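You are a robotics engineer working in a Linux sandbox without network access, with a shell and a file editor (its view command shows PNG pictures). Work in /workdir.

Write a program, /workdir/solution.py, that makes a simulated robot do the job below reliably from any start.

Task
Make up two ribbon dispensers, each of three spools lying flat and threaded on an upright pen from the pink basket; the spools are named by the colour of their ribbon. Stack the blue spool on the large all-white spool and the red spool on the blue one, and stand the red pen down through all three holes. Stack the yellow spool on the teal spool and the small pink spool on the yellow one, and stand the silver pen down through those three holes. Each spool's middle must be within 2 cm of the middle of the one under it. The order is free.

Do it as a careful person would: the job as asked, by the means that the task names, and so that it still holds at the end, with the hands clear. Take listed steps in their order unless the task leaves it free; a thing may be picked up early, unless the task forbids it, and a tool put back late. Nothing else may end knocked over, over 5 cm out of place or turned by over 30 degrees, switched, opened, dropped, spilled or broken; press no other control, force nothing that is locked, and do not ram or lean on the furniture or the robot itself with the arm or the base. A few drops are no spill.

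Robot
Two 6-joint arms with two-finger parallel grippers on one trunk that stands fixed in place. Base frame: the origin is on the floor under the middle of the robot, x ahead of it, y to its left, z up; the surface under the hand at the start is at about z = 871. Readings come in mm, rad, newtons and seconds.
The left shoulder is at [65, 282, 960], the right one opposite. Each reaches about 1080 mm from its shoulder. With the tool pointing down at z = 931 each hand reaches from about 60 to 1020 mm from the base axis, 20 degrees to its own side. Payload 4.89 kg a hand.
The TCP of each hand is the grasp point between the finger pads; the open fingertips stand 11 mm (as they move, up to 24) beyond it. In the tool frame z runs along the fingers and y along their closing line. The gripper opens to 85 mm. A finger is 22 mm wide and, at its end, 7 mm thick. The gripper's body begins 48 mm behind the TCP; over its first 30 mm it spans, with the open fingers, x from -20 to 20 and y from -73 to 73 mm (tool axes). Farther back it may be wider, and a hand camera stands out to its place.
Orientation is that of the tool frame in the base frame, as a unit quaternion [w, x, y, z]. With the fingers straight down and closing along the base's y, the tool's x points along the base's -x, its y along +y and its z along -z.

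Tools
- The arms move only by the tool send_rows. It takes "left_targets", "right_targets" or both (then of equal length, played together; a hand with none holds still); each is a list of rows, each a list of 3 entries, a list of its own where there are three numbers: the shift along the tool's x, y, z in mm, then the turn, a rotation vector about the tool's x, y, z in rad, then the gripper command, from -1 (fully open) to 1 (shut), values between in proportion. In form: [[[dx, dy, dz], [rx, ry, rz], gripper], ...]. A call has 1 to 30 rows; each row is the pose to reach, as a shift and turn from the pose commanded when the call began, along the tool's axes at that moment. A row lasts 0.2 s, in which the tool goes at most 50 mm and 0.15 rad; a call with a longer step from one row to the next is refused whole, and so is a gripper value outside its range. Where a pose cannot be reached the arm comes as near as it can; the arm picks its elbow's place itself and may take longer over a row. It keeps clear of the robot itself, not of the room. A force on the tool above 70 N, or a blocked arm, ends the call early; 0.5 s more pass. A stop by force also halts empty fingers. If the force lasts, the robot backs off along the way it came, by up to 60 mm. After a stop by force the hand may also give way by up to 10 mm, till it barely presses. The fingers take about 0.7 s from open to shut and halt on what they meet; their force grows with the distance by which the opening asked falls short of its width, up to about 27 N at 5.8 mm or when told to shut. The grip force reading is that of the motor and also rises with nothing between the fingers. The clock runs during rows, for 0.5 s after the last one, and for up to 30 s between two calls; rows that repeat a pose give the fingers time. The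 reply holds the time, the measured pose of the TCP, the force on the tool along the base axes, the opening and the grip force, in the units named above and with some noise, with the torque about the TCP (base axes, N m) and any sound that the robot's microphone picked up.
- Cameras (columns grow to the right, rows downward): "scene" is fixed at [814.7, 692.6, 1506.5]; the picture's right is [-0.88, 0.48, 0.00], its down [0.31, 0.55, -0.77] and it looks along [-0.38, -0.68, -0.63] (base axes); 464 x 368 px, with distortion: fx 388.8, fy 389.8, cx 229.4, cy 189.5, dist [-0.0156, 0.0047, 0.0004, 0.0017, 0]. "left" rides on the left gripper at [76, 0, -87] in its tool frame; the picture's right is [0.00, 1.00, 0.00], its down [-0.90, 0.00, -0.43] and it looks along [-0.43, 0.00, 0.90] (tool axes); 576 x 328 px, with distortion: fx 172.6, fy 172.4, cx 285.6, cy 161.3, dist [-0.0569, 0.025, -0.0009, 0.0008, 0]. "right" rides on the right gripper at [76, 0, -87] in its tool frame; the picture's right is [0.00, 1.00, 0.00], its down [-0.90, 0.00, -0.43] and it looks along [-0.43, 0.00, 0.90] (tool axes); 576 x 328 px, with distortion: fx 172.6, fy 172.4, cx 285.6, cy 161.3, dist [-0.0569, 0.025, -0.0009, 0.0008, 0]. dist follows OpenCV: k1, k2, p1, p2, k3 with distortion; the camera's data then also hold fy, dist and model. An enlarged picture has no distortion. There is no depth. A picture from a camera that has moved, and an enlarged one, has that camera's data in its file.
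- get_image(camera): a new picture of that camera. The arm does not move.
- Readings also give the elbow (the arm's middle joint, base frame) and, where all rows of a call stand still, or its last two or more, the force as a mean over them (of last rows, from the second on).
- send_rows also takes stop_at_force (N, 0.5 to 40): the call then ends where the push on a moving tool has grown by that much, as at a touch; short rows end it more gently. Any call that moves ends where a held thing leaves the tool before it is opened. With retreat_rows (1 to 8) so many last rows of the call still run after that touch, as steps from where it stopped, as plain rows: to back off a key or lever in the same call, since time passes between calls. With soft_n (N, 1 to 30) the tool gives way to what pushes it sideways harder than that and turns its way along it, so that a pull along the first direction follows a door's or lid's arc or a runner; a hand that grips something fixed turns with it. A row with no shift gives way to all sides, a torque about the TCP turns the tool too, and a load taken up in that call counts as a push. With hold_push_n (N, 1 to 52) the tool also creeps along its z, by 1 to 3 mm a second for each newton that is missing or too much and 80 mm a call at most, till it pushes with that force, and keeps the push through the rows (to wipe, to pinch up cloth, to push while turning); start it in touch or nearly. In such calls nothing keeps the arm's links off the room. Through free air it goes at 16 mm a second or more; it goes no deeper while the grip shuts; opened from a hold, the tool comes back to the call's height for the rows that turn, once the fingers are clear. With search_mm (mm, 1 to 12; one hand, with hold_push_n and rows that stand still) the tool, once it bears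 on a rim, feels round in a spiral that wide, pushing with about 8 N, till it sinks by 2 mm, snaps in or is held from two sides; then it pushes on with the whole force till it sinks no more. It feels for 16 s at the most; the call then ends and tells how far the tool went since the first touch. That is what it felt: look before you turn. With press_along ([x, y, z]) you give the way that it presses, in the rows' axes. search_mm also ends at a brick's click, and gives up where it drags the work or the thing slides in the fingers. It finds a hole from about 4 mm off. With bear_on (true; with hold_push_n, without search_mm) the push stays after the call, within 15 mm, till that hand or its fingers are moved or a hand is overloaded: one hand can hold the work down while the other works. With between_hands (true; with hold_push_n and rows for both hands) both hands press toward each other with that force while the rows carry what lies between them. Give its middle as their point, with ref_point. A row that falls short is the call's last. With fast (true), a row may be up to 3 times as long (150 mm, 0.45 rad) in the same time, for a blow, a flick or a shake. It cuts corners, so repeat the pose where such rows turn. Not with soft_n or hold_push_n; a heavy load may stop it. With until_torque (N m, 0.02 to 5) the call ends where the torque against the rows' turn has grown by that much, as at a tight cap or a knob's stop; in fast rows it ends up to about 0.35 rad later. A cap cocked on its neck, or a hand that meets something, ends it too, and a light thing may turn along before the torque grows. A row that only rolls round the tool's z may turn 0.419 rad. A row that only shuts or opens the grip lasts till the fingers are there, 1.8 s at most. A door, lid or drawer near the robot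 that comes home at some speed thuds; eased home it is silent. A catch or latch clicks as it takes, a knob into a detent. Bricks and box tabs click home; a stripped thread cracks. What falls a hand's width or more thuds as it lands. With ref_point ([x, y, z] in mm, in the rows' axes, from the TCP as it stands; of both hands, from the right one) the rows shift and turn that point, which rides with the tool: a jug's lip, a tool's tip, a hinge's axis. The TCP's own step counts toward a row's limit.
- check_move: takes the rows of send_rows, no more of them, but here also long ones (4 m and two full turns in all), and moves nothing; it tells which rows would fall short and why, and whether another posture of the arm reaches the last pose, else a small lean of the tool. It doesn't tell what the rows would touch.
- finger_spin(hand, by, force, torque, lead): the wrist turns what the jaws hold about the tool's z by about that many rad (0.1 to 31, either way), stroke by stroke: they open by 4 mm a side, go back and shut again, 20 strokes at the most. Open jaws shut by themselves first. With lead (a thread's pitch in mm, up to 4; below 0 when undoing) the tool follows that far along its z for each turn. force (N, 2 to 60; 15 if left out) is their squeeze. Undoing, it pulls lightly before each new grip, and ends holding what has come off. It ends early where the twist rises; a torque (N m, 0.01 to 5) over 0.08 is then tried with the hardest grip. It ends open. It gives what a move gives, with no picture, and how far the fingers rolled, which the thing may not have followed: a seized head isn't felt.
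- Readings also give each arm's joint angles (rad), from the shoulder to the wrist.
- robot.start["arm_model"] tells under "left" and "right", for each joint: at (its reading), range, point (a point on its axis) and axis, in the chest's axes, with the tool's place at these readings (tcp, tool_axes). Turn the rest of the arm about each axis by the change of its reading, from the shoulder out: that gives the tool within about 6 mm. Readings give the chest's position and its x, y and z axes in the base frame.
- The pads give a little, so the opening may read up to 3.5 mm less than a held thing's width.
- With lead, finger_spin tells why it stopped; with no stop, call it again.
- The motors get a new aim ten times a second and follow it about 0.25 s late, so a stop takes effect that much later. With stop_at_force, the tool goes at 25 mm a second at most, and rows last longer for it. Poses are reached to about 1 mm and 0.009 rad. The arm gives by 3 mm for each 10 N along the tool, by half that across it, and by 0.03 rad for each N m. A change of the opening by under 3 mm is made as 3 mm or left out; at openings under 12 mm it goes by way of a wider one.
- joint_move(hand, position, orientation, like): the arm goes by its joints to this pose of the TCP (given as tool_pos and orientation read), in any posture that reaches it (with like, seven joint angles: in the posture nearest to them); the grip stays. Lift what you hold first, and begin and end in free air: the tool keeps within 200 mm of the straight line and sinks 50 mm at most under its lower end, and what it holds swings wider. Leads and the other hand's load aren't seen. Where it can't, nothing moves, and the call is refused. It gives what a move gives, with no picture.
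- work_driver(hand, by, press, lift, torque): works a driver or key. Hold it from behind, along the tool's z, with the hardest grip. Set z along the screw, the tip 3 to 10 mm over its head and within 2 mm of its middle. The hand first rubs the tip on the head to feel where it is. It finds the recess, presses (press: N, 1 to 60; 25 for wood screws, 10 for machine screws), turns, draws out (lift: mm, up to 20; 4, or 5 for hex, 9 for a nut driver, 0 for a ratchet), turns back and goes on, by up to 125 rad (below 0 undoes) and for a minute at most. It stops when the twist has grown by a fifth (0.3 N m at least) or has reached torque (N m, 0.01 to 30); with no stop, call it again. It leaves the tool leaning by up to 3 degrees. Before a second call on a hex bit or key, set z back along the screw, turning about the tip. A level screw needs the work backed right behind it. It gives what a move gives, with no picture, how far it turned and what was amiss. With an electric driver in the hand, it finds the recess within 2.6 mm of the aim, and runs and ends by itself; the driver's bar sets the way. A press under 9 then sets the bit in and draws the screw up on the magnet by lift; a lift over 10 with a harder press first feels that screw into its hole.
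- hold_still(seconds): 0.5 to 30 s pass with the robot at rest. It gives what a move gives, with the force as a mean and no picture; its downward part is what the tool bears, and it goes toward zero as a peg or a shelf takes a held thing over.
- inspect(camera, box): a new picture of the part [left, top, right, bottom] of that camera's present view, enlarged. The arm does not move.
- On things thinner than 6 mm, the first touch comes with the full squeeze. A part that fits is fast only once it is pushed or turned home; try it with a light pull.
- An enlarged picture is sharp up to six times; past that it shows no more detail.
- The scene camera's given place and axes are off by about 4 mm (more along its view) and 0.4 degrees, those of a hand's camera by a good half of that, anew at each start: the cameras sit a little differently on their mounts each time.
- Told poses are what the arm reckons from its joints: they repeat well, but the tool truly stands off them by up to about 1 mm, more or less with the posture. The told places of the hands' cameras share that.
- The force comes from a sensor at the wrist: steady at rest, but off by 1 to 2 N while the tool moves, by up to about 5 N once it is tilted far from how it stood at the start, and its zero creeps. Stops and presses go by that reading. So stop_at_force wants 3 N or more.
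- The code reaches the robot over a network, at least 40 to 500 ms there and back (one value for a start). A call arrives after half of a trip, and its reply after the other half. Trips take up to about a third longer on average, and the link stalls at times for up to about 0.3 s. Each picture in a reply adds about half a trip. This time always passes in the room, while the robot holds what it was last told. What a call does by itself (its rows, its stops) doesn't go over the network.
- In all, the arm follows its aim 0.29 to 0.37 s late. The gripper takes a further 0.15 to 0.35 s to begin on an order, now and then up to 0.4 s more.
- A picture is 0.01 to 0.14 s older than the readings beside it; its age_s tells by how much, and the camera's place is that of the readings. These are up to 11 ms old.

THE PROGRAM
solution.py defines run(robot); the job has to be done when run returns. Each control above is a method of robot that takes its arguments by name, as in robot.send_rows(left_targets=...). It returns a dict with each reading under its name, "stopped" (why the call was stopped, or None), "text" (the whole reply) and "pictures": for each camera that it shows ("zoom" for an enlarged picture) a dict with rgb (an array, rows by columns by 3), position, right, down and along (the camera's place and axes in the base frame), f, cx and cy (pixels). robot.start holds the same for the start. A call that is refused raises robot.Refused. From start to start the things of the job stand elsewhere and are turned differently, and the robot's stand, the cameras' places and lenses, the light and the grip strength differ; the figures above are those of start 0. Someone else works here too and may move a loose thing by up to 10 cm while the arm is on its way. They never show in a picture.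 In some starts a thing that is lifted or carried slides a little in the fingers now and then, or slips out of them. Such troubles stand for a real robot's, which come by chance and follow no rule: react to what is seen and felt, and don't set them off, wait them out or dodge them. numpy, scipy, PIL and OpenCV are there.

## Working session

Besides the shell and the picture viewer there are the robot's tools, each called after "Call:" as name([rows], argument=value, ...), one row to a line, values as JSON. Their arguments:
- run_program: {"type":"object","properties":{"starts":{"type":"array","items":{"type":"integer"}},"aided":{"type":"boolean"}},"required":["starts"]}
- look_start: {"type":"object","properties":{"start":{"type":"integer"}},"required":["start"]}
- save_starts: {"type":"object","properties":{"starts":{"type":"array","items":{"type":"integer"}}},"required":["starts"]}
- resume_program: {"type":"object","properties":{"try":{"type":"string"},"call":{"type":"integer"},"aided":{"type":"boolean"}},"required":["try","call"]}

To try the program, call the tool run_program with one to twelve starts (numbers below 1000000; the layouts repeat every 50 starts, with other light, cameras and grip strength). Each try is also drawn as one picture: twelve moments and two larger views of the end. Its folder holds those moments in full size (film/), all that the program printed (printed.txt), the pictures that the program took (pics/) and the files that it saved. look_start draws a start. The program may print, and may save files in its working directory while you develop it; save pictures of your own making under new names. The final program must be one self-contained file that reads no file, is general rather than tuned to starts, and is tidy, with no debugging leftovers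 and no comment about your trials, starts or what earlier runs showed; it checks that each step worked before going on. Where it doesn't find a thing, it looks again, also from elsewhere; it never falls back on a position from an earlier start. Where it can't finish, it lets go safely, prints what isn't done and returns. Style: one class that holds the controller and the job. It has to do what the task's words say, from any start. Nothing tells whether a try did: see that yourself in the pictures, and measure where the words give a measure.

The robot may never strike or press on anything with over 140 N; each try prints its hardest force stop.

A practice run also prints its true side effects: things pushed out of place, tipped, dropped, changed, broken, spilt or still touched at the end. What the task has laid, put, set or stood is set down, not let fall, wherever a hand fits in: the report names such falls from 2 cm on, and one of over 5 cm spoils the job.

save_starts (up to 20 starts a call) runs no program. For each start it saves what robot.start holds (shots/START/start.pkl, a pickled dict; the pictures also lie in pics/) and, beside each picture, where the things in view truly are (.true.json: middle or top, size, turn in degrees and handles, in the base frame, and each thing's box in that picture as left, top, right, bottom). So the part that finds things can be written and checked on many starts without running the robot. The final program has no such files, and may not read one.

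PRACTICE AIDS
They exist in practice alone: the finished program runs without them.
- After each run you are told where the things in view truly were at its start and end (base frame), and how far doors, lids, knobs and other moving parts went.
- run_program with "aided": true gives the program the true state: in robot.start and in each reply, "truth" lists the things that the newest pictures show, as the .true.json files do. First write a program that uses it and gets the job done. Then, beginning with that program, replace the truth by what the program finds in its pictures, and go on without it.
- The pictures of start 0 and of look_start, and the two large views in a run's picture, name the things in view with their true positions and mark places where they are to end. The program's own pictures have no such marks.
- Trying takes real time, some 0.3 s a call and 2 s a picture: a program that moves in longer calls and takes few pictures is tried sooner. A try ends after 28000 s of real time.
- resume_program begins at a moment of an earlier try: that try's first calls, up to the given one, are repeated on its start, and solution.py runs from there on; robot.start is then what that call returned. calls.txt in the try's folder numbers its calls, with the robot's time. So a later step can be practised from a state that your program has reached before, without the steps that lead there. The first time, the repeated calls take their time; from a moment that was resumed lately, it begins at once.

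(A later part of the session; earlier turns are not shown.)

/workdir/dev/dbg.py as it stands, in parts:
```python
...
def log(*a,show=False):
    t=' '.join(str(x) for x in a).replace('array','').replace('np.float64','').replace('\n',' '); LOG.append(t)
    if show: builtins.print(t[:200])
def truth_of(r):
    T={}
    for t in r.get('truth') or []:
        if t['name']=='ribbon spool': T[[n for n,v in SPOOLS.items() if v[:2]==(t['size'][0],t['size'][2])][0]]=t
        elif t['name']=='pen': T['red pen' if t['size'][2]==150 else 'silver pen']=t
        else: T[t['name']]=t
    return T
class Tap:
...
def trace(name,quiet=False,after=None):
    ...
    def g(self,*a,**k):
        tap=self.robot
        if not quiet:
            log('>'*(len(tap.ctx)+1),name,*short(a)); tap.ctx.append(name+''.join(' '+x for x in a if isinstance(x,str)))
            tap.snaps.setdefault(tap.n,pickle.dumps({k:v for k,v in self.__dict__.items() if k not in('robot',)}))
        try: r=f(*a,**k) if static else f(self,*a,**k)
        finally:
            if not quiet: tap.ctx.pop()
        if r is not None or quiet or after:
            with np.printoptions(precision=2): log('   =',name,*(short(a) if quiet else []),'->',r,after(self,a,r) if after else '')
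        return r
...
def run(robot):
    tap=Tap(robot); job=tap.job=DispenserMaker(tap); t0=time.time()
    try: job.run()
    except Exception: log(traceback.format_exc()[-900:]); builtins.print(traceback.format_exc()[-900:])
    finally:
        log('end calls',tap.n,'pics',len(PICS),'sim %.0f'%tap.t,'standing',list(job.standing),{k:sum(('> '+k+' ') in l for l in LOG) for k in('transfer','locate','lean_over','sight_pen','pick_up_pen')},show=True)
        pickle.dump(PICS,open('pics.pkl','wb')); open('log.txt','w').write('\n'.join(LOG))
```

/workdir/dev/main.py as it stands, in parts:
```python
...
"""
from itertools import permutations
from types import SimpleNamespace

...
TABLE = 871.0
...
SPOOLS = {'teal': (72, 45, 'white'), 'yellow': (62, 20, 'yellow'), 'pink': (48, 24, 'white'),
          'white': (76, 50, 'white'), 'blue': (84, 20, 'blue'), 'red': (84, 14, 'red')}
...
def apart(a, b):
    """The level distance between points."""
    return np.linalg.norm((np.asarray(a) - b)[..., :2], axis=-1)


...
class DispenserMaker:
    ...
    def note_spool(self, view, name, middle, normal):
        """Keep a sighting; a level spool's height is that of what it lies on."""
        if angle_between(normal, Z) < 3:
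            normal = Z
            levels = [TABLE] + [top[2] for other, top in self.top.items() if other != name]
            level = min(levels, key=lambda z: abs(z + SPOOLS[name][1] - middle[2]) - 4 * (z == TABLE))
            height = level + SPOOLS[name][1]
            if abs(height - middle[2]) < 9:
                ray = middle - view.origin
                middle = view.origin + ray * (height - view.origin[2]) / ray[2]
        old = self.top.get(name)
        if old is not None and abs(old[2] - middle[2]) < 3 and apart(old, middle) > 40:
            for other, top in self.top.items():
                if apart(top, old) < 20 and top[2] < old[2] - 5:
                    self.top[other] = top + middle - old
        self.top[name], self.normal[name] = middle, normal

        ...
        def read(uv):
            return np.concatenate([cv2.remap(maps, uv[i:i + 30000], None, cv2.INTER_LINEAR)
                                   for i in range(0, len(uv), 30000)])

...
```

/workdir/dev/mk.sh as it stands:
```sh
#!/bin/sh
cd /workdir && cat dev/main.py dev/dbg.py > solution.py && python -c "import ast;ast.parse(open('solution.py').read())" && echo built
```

View /workdir/runs/010_start50/film.png

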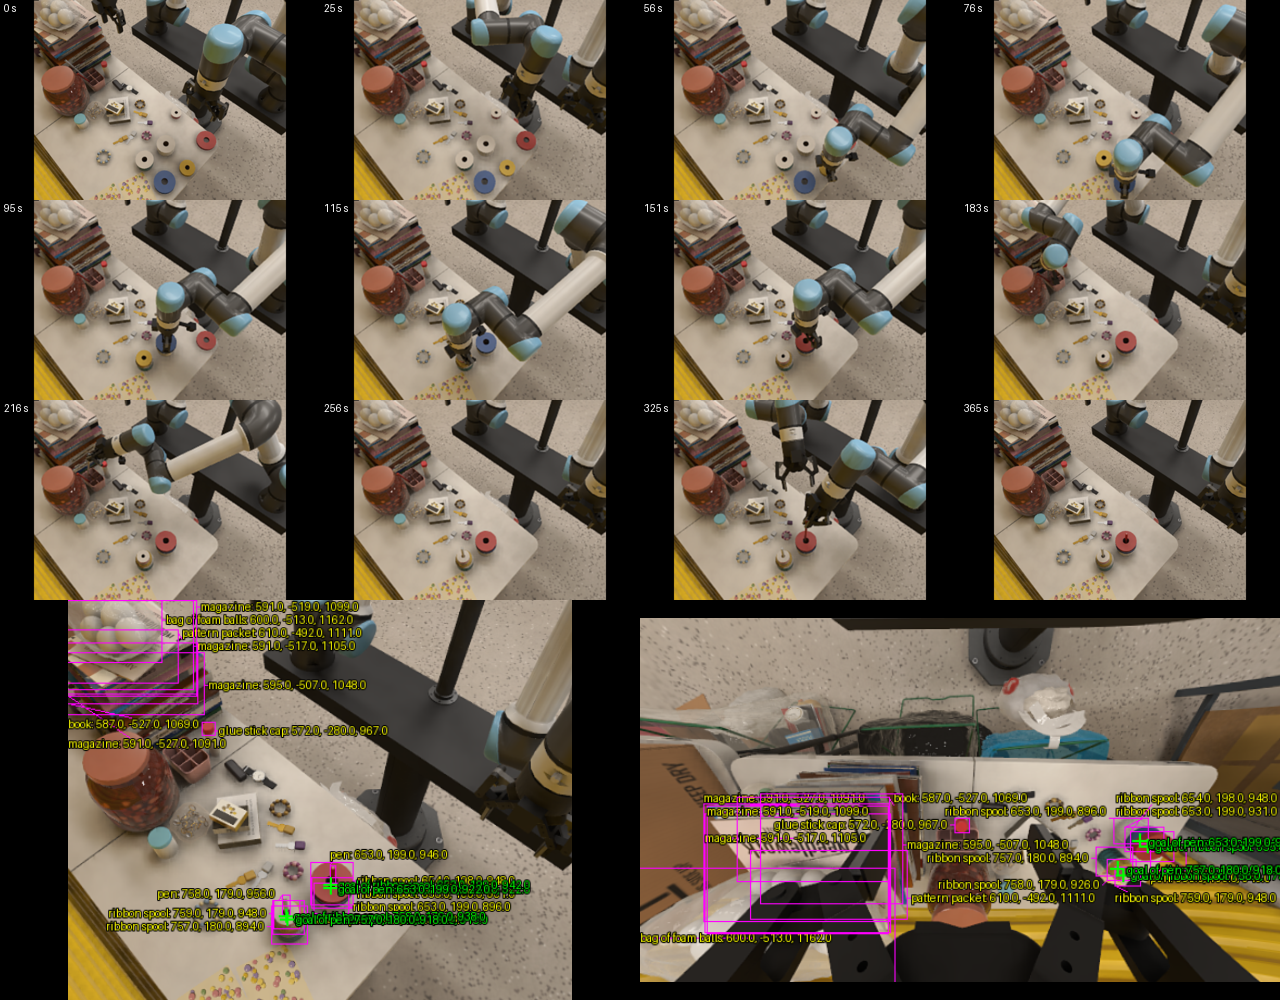

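```bash
cd /workdir && cat > dev/lg.sh <<'E'
#!/bin/sh
grep -v 'TRUE \(key\|maga\|wired\|stick\)' /workdir/runs/$1*/log.txt | grep -v '= spot_basket' | sed 's/-> None//' | cut -c1-${2:-230}
E
chmod +x dev/lg.sh; dev/lg.sh 010_start51 | sed -n '/draw_from_basket silver/,$p'; ls -la --time-style=full-iso runs/010_start5*/ | head -40; grep calibrate runs/010*/log.txt
```

```text
> draw_from_basket silver pen
#81 163.1 l [682.4, 178.6, 1021.4] F [0.0, -0.2, 0.2] w 85.1 rows 3   
#82 166.1 l [480.8, 399.7, 1180.6] F [0.2, -0.4, 0.3] w 85.1 rows 11   
>> find_in_basket silver pen
>>> find_basket
#83 168.6 r [635.2, -213.0, 1199.7] F [-0.2, 0.0, -0.1] w 85.1 rows 8   
#84 168.6 pic 23 right [197, 44, 372, 218]
#85 173.2 r [664.6, -262.3, 1124.3] F [-0.3, -0.1, 0.6] w 85.1 rows 7   
#86 173.2 pic 24 right [221, 66, 348, 193]
#87 176.1 r [712.5, -199.1, 1124.9] F [-0.4, 0.0, 0.2] w 85.1 rows 8   
#88 176.1 pic 25 right [222, 67, 349, 194]
#89 179.2 r [724.1, -214.7, 1124.5] F [0.4, -0.3, 0.5] w 85.1 rows 9   
#90 179.2 pic 26 right [257, 33, 405, 181]
   = best_bar silver pen -> ((0.791180995438215), ([ 773.18, -335.33,  927.04]), ([ 800.62, -373.89, 1019.17])) 
   = find_in_basket -> (([ 757.9 , -313.86,  875.74]), ([ 0.26, -0.37,  0.89])) ('ERR', ([-0.58,  0.5 , -0.66]), 'tilt 27.2', 28, 'az -55')
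>> lean_over silver pen [ 757.9 -313.9  875.7] [ 0.3 -0.4  0.9]
#91 185.2 r [797.6, -356.5, 1072.4] F [0.2, 0.1, -0.1] w 62.4 rows 7   
#92 185.2 pic 27 right [241, 89, 360, 207]
   = sideways_error right silver pen [ 784.39 -351.09  964.69] [ 801.62 -375.29 1022.5 ] -> [ 0. -0. -0.] 
#93 188.4 r [786.3, -363.4, 1035.3] F [0.3, 0.8, 0.1] w 62.4 rows 2 5  
#94 190.2 r [786.3, -363.5, 1035.2] F [0.2, 0.6, 0.7] w 8.3 rows 1   
#95 194.8 r [755.4, -282.9, 1036.7] F [1.1, -0.9, 1.8] w 8.0 rows 18   
#96 196.5 r [755.4, -282.9, 1036.8] F [0.6, -0.7, 1.2] w 24.8 rows 1   
#97 198.6 r [760.0, -252.1, 1068.9] F [0.6, 0.0, 0.6] w 24.8 rows 6   
#98 200.2 r [745.0, -212.2, 1118.4] F [0.2, -0.4, 0.9] w 24.8 rows 4   
>> find_in_basket silver pen
#99 203.9 r [664.2, -264.3, 1125.1] F [-0.2, 0.1, -0.1] w 85.1 rows 14   
#100 203.9 pic 28 right [222, 66, 349, 193]
      TRUE silver pen [781.0, -346.0, 952.0] -> [757.0, -304.0, 956.0] tilt 20 yaw -106.0
#101 206.8 r [713.0, -200.1, 1123.9] F [0.3, 0.2, -0.1] w 85.1 rows 8   
#102 206.8 pic 29 right [221, 67, 348, 194]
#103 209.9 r [724.7, -216.1, 1124.3] F [0.2, 0.7, 0.4] w 85.1 rows 9   
#104 209.9 pic 30 right [257, 32, 405, 181]
   = best_bar silver pen -> ((0.5164099035187967), ([ 759.36, -314.87,  928.29]), ([ 751.07, -279.53, 1025.75])) 
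   = find_in_basket -> (([ 763.87, -334.08,  875.33]), ([-0.08,  0.34,  0.94])) ('ERR', ([ 0.09, -1.2 , -1.02]), 'tilt 20.4', 20, 'az 103')
#105 218.2 r [409.8, -284.8, 1229.3] F [0.5, 0.0, -0.6] w 85.1 rows 17   
#106 223.5 l [726.3, -243.6, 1041.2] F [-0.8, -2.6, -0.2] w 30.1 rows 22   
#107 223.5 pic 31 left [225, 81, 344, 199]
   = sideways_error left silver pen [ 757.89 -308.6   945.61] [ 751.51 -281.41 1020.58] -> [ 0.19  0.15 -0.04] 
#108 226.7 l [747.1, -275.9, 1018.0] F [-1.4, -2.5, 0.5] w 30.1 rows 2 5  
#109 228.3 l [747.2, -275.7, 1018.2] F [-0.8, -2.8, 0.5] w 7.7 rows 1   
#110 231.0 l [741.3, -251.3, 1085.6] F [-0.7, -2.9, -0.1] w 7.7 rows 9   
#111 233.0 l [750.5, -275.9, 1144.6] F [-0.4, -1.9, -0.3] w 7.7 rows 6   
   = draw_from_basket -> (([ 93.55,  -0.  , 123.83]), ([-0.64,  0.  , -0.77])) 
> thread silver pen
   = threading_yaw [871.03 159.61 960.  ] -> -20 
#112 238.6 l [864.6, 161.7, 1138.7] F [-0.4, -1.9, -1.5] w 7.7 rows 23   
>> sight_pen silver pen pink 55
#113 238.6 pic 32 left [211, 0, 361, 148]
      TRUE silver pen [757.0, -304.0, 956.0] -> [871.0, 160.0, 1070.0] tilt 0 yaw -78.0
   = fit_face pink [870.03 159.61 960.  ] [0. 0. 1.] False -> (([869.52, 160.19, 961.97]), ([-0.,  0.,  1.]), (0.9)) 
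   = note_spool pink [869.52 160.19 961.97] [-0.  0.  1.]  ('pink', ([870.64, 159.77, 960.  ]), 'ERR', ([-0.36, -0.23,  0.  ]))
#114 243.2 r [796.6, 55.4, 1150.8] F [-0.9, 0.2, 0.0] w 85.1 rows 16   
#115 243.2 pic 33 right [219, 65, 350, 196]
   = fit_face pink [870.64 159.77 960.  ] [0. 0. 1.] False -> (([868.39, 155.92, 964.02]), ([-0., -0.,  1.]), (0.85)) 
   = best_bar silver pen -> ((0.7741356005442775), ([ 870.12,  159.59, 1001.33]), ([ 869.94,  160.01, 1105.43])) 
   = sight_pen -> (([ 95.14,  -0.04, 122.85]), ([-0.64,  0.  , -0.77])) ('tip-hole', ([-0.48, -0.25, 23.33]), ('ERR', ([-0.99, -0.14, -1.67]), 'tilt 0.3', 0, 'az 114'))
#116 245.9 l [865.9, 161.3, 1135.2] F [-0.7, -1.3, -0.8] w 7.7 rows 3   
#117 251.5 l [865.4, 161.5, 1025.9] F [-0.5, -1.6, -0.4] w 7.7 rows 13 4 stopped in row 13 (left hand): the force on the tool changed by as much as was asked; the commanded pose now l 
#118 253.0 l [865.4, 161.5, 1025.9] F [-0.7, -1.8, -1.1] w 30.4 rows 1   
#119 255.0 l [829.6, 174.5, 1072.2] F [-0.1, -1.9, -1.3] w 30.4 rows 6   
#120 259.2 r [408.7, -284.5, 1229.2] F [0.5, 0.5, -0.6] w 85.1 rows 16   
#121 261.0 l [829.7, 174.8, 1072.5] F [-1.1, -1.4, -1.1] w 85.1 rows 1   
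>> check silver pen
#122 262.6 l [829.1, 174.5, 1107.0] F [-1.0, -1.9, -1.2] w 85.1 rows 3   
#123 265.3 l [841.3, 242.1, 1161.2] F [0.0, -1.2, 0.1] w 85.1 rows 9   
#124 265.3 pic 34 left [230, 75, 339, 184]
      TRUE silver pen [871.0, 160.0, 1070.0] -> [870.0, 160.0, 956.0] tilt 0 yaw -79.0
   = fit_face pink [871.64 159.77 960.  ] [0. 0. 1.] False -> (([870.41, 162.36, 963.22]), ([0., 0., 1.]), (0.7583333333333333)) 
   = note_spool pink [870.41 162.36 963.22] [0. 0. 1.]  ('pink', ([869.93, 163.68, 965.  ]), 'ERR', ([-1.07,  3.68,  5.  ]))
#125 269.1 l [783.3, 149.3, 1166.6] F [-0.4, -0.5, -0.8] w 85.1 rows 12   
#126 269.1 pic 35 left [230, 75, 339, 184]
   = fit_face pink [867.93 158.68 965.  ] [0. 0. 1.] False -> (([868.82, 159.31, 963.25]), ([-0., -0.,  1.]), (0.8666666666666667)) 
   = note_spool pink [868.82 159.31 963.25] [-0. -0.  1.]  ('pink', ([867.47, 159.11, 965.  ]), 'ERR', ([-3.53, -0.89,  5.  ]))
   = best_bar silver pen -> ((0.6565533778534693), ([870.66, 160.15, 970.27]), ([ 870.46,  160.31, 1033.16])) 
   = check  ['silver pen']
> draw_from_basket red pen
#127 273.8 l [480.1, 400.5, 1179.0] F [0.1, 0.5, 0.1] w 85.1 rows 12   
>> find_in_basket red pen
#128 276.4 r [664.1, -264.3, 1124.5] F [-0.1, 0.4, 0.5] w 85.1 rows 9   
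#129 276.4 pic 36 right [222, 67, 349, 194]
#130 279.4 r [713.1, -200.4, 1124.3] F [-0.1, 0.1, 0.6] w 85.1 rows 8   
#131 279.4 pic 37 right [221, 67, 348, 194]
#132 282.6 r [724.4, -216.6, 1124.4] F [1.0, 0.3, 0.6] w 85.1 rows 9   
#133 282.6 pic 38 right [256, 32, 404, 181]
   = best_bar red pen -> ((0.754967254764364), ([ 775.22, -284.28,  926.85]), ([ 803.27, -278.87, 1004.74])) 
   = find_in_basket -> (([ 756.66, -287.86,  875.31]), ([0.34, 0.07, 0.94])) ('ERR', ([ 0.01, -0.97, -1.28]), 'tilt 20.1', 20, 'az 11')
>> lean_over red pen [ 756.7 -287.9  875.3] [0.3 0.1 0.9]
#134 290.9 r [794.3, -272.9, 1062.0] F [0.0, 0.3, -0.1] w 21.6 rows 18   
#135 290.9 pic 39 right [229, 100, 342, 212]
   = sideways_error right red pen [ 783.7  -282.64  950.42] [ 805.68 -278.41 1011.44] -> [-0.08 -0.99  0.1 ] 
#136 293.8 r [794.0, -277.3, 1023.4] F [-0.2, 0.7, 1.1] w 21.6 rows 2 5  
#137 295.7 r [794.8, -277.9, 1023.2] F [-0.2, 0.4, 0.8] w 8.8 rows 1   
#138 299.5 r [740.4, -261.8, 1022.4] F [0.6, 0.3, -0.2] w 8.8 rows 15   
#139 301.0 r [740.3, -261.8, 1022.4] F [0.2, 0.2, 0.1] w 25.6 rows 1   
#140 303.1 r [721.5, -250.6, 1061.1] F [0.5, 0.0, 0.1] w 25.6 rows 6   
#141 304.8 r [706.3, -210.2, 1111.6] F [-0.1, 0.0, -0.5] w 25.3 rows 4   
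>> find_in_basket red pen
#142 307.0 r [706.4, -210.4, 1117.4] F [0.2, 0.3, -0.1] w 84.8 rows 3   
#143 308.9 r [663.8, -264.6, 1124.4] F [0.2, 0.4, 0.0] w 84.8 rows 5   
#144 308.9 pic 40 right [222, 67, 349, 194]
      TRUE red pen [782.0, -282.0, 947.0] -> [747.0, -273.0, 941.0] tilt 31 yaw -101.0
#145 311.8 r [713.2, -200.1, 1124.7] F [0.0, -0.3, 0.3] w 84.8 rows 8   
#146 311.8 pic 41 right [221, 67, 348, 194]
#147 314.9 r [725.1, -216.0, 1124.5] F [0.3, 0.0, 0.5] w 84.8 rows 9   
#148 314.9 pic 42 right [256, 34, 404, 182]
   = best_bar red pen -> ((0.7324315904253922), ([ 752.29, -280.85,  927.5 ]), ([ 726.83, -250.18,  994.5 ])) 
   = find_in_basket -> (([ 771.89, -304.46,  875.94]), ([-0.33,  0.39,  0.86])) ('ERR', ([ 0.39, -1.95, -0.6 ]), 'tilt 30.8', 31, 'az 130')
#149 322.8 r [410.1, -284.8, 1230.7] F [0.1, 0.0, -0.3] w 84.8 rows 17   
#150 327.9 l [699.3, -218.0, 1014.2] F [-1.0, -2.5, -0.4] w 29.6 rows 21   
#151 327.9 pic 43 left [226, 92, 345, 210]
   = sideways_error left red pen [ 747.39 -274.95  940.4 ] [ 727.8  -251.34  991.96] -> [ 0.38  0.32 -0.  ] 
#152 331.1 l [724.1, -246.9, 990.5] F [-1.0, -2.3, -0.2] w 29.6 rows 2 5  
#153 332.7 l [724.1, -246.9, 990.4] F [-1.2, -2.4, -0.1] w 8.3 rows 1   
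#154 335.2 l [701.6, -217.9, 1052.6] F [-1.0, -2.4, -0.8] w 8.3 rows 8   
#155 337.3 l [746.1, -271.3, 1116.2] F [0.2, -1.4, -1.1] w 8.3 rows 8   
   = draw_from_basket -> (([ 57.69,  -0.  , 123.76]), ([-0.46,  0.  , -0.89])) 
> thread red pen
   = threading_yaw [681.43 177.73 955.  ] -> -20 
#156 342.8 l [677.9, 180.0, 1117.9] F [-0.3, -1.1, -1.1] w 8.3 rows 23   
>> sight_pen red pen red 55
#157 342.8 pic 44 left [214, 35, 353, 174]
      TRUE red pen [747.0, -273.0, 941.0] -> [682.0, 179.0, 1058.0] tilt 0 yaw -68.0
   = fit_face red [680.43 177.73 955.  ] [0. 0. 1.] False -> (([680.69, 177.63, 956.07]), ([ 0., -0.,  1.]), (0.9583333333333334)) 
   = note_spool red [680.69 177.63 956.07] [ 0. -0.  1.]  ('red', ([681.22, 177.42, 955.  ]), 'ERR', ([ 0.22, -0.58,  0.  ]))
#158 346.9 r [608.7, 71.8, 1144.1] F [-0.5, 0.1, 0.3] w 84.8 rows 13   
#159 346.9 pic 45 right [220, 67, 352, 198]
   = fit_face red [681.22 178.42 955.  ] [0. 0. 1.] False -> (([681.45, 177.47, 955.55]), ([-0.,  0.,  1.]), (0.9166666666666666)) 
   = best_bar red pen -> ((0.8412127529271953), ([682.73, 178.94, 999.42]), ([ 681.88,  178.63, 1083.32])) 
   = sight_pen -> (([ 57.92,  -0.12, 123.68]), ([-0.45, -0.  , -0.89])) ('tip-hole', ([ 1.69,  1.58, 26.42]), ('ERR', ([ 0.15, -0.27, -1.58]), 'tilt 0.6', 0, 'az -160'))
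#160 349.8 l [677.9, 179.8, 1112.5] F [-0.3, -1.0, -0.7] w 8.3 rows 3   
#161 355.3 l [677.9, 179.3, 1006.2] F [-0.1, -1.0, 0.0] w 8.3 rows 12 4 stopped in row 12 (left hand): the force on the tool changed by as much as was asked; the commanded pose now l 
#162 356.8 l [677.9, 179.3, 1006.2] F [-0.2, -1.0, -0.9] w 30.1 rows 1   
#163 358.8 l [652.5, 188.7, 1059.7] F [-0.4, -1.3, -1.2] w 30.1 rows 6   
#164 362.3 r [410.0, -285.2, 1230.6] F [0.1, 0.8, -0.2] w 84.8 rows 13   
#165 364.2 l [652.6, 188.5, 1059.6] F [-0.1, -1.0, -0.8] w 84.8 rows 1   
>> check red pen
#166 365.9 l [652.8, 188.3, 1105.9] F [0.0, -1.0, -0.9] w 84.8 rows 4   
#167 368.6 l [652.0, 260.6, 1156.2] F [0.2, -1.0, -0.3] w 84.8 rows 9   
#168 368.6 pic 46 left [230, 76, 339, 185]
      TRUE red pen [682.0, 179.0, 1058.0] -> [675.0, 183.0, 946.0] tilt 5 yaw -69.0
   = fit_face red [681.22 178.42 955.  ] [0. 0. 1.] False -> (([681.46, 178.61, 955.96]), ([-0., -0.,  1.]), (0.8666666666666667)) 
   = note_spool red [681.46 178.61 955.96] [-0. -0.  1.]  ('red', ([681.72, 177.9 , 955.  ]), 'ERR', ([ 0.72, -0.1 ,  0.  ]))
#169 372.4 l [595.2, 163.2, 1156.7] F [-0.1, -0.6, -0.9] w 84.8 rows 12   
#170 372.4 pic 47 left [231, 76, 340, 185]
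   = fit_face red [680.72 177.9  955.  ] [0. 0. 1.] False -> (([680.65, 177.46, 956.19]), ([-0.,  0.,  1.]), (0.9083333333333333)) 
   = note_spool red [680.65 177.46 956.19] [-0.  0.  1.]  ('red', ([681.57, 177.61, 955.  ]), 'ERR', ([ 0.57, -0.39,  0.  ]))
   = best_bar red pen -> ((0.6732313042855829), ([674.89, 183.69, 960.9 ]), ([ 671.07,  186.56, 1013.6 ])) 
   = check  ['silver pen', 'red pen']
> check silver pen
#171 377.1 l [837.3, 241.9, 1166.2] F [-0.2, -1.2, 0.6] w 84.8 rows 12   
#172 377.1 pic 48 left [231, 76, 340, 185]
   = fit_face pink [869.47 164.11 965.  ] [0. 0. 1.] False -> (([870.58, 162.09, 962.64]), ([0., 0., 1.]), (0.775)) 
   = note_spool pink [870.58 162.09 962.64] [0. 0. 1.]  ('pink', ([869.92, 163.8 , 965.  ]), 'ERR', ([-1.08,  3.8 ,  5.  ]))
#173 381.0 l [783.5, 148.6, 1167.0] F [-0.1, -0.7, -1.1] w 84.8 rows 12   
#174 381.0 pic 49 left [231, 76, 340, 184]
   = fit_face pink [866.92 158.8  965.  ] [0. 0. 1.] False -> (([868.84, 159.39, 962.75]), ([-0., -0.,  1.]), (0.875)) 
   = note_spool pink [868.84 159.39 962.75] [-0. -0.  1.]  ('pink', ([867.12, 159.14, 965.  ]), 'ERR', ([-3.88, -0.86,  5.  ]))
   = best_bar silver pen -> ((0.6455125091436845), ([870.8 , 160.25, 970.9 ]), ([ 870.59,  160.46, 1033.09])) 
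   = check  ['silver pen', 'red pen']
> finish
#175 385.8 l [480.0, 399.5, 1180.0] F [0.7, 0.0, 0.7] w 84.8 rows 12   
end calls 175 pics 50 sim 386 standing ['silver pen', 'red pen'] {'transfer': 4, 'locate': 0, 'lean_over': 2, 'sight_pen': 2, 'pick_up_pen': 0}
runs/010_start50/:
total 30468
drwxr-xr-x  4 agent agent     4096 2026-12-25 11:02:52.341736629 +0000 .
drwxr-xr-x 21 agent agent     4096 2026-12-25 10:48:52.361696432 +0000 ..
-rw-r--r--  1 agent agent     3682 1970-01-01 00:00:00.000000000 +0000 calls.txt
drwxr-xr-x  2 agent agent     4096 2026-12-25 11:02:52.277736626 +0000 film
-rw-r--r--  1 agent agent  1621716 1970-01-01 00:00:00.000000000 +0000 film.png
-rw-r--r--  1 agent agent    37828 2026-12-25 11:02:15.048586203 +0000 log.txt
drwxr-xr-x  2 agent agent     4096 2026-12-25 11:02:09.767207093 +0000 pics
-rw-r--r--  1 agent agent 29451541 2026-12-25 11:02:15.045734844 +0000 pics.pkl
-rw-r--r--  1 agent agent      144 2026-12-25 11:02:14.993734842 +0000 printed.txt
-rw-r--r--  1 agent agent    56233 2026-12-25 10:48:52.183702850 +0000 solution.py

runs/010_start51/:
total 29372
drwxr-xr-x  4 agent agent     4096 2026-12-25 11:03:08.321737394 +0000 .
drwxr-xr-x 21 agent agent     4096 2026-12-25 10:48:52.361696432 +0000 ..
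-rw-r--r--  1 agent agent     3603 1970-01-01 00:00:00.000000000 +0000 calls.txt
drwxr-xr-x  2 agent agent     4096 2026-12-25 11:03:08.265737391 +0000 film
-rw-r--r--  1 agent agent  1633387 1970-01-01 00:00:00.000000000 +0000 film.png
-rw-r--r--  1 agent agent    37296 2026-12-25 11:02:29.684314785 +0000 log.txt
drwxr-xr-x  2 agent agent     4096 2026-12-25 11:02:24.022876939 +0000 pics
-rw-r--r--  1 agent agent 28316023 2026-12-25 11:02:29.681735545 +0000 pics.pkl
-rw-r--r--  1 agent agent      144 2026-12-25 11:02:29.645735543 +0000 printed.txt
-rw-r--r--  1 agent agent    56233 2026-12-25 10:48:52.377743093 +0000 solution.py
runs/010_start50/log.txt:   = calibrate -> None [([ 2.32,  0.95,  4.35,  0.31,  0.47, -2.36]), ([-1.82,  0.92,  0.76,  1.48,  1.73, -3.26]), ('teal', ([-0.51, -0.59])), ('yellow', ([0.52, 0.35])), ('pink', ([-0.86,  1.33])), ('white', ([-0.27,  0.23])), ('blue', ([ 0.32, -0.35])), ('red', ([0.33, 1.24]))]
runs/010_start51/log.txt:   = calibrate -> None [([ 0.34,  0.43,  0.63, -0.17, -0.95,  0.49]), ([-0.89, -1.57,  2.62, -0.53,  0.15, -0.3 ]), ('teal', ([0.88, 0.24])), ('yellow', ([0.51, 0.02])), ('pink', ([ 0.56, -0.58])), ('white', ([ 0.42, -0.26])), ('blue', ([0.66, 0.39])), ('red', ([ 0.1 , -0.35]))]
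```

```bash
cd /workdir && df -h . | tail -1 && python - <<'E'
import re
s=open('dev/main.py').read()
old=s[s.index("            levels = [TABLE] + [top[2]"):s.index("            height = level + SPOOLS[name][1]\n")]
new='''            levels = [TABLE] + [top[2] for other, top in self.top.items()
                                if other != name and apart(top, middle) < SPOOLS[other][0] / 2 + 8]
            level = min(levels, key=lambda z: abs(z + SPOOLS[name][1] - middle[2]))
'''
s=s.replace(old,new).replace("from itertools import permutations\n","")
open('dev/main.py','w').write(s)
s=open('dev/dbg.py').read()
s=s.replace("        else: T[t['name']]=t\n","        elif t['name'] not in('key','magazine','wired bead ring','sticker sheet','book'): T[t['name']]=t\n")
s=s.replace("if k not in('robot',)}","if k not in('robot','lens','reading')}")
s=s.replace("pickle.dump(PICS,open('pics.pkl','wb'));","pickle.dump(PICS,open('pics.pkl','wb')); pickle.dump(tap.snaps,open('snaps.pkl','wb'));")
open('dev/dbg.py','w').write(s)
E
sh dev/mk.sh
```

```text
/dev/vda        252G  2.5G   79G   4% /
built
```

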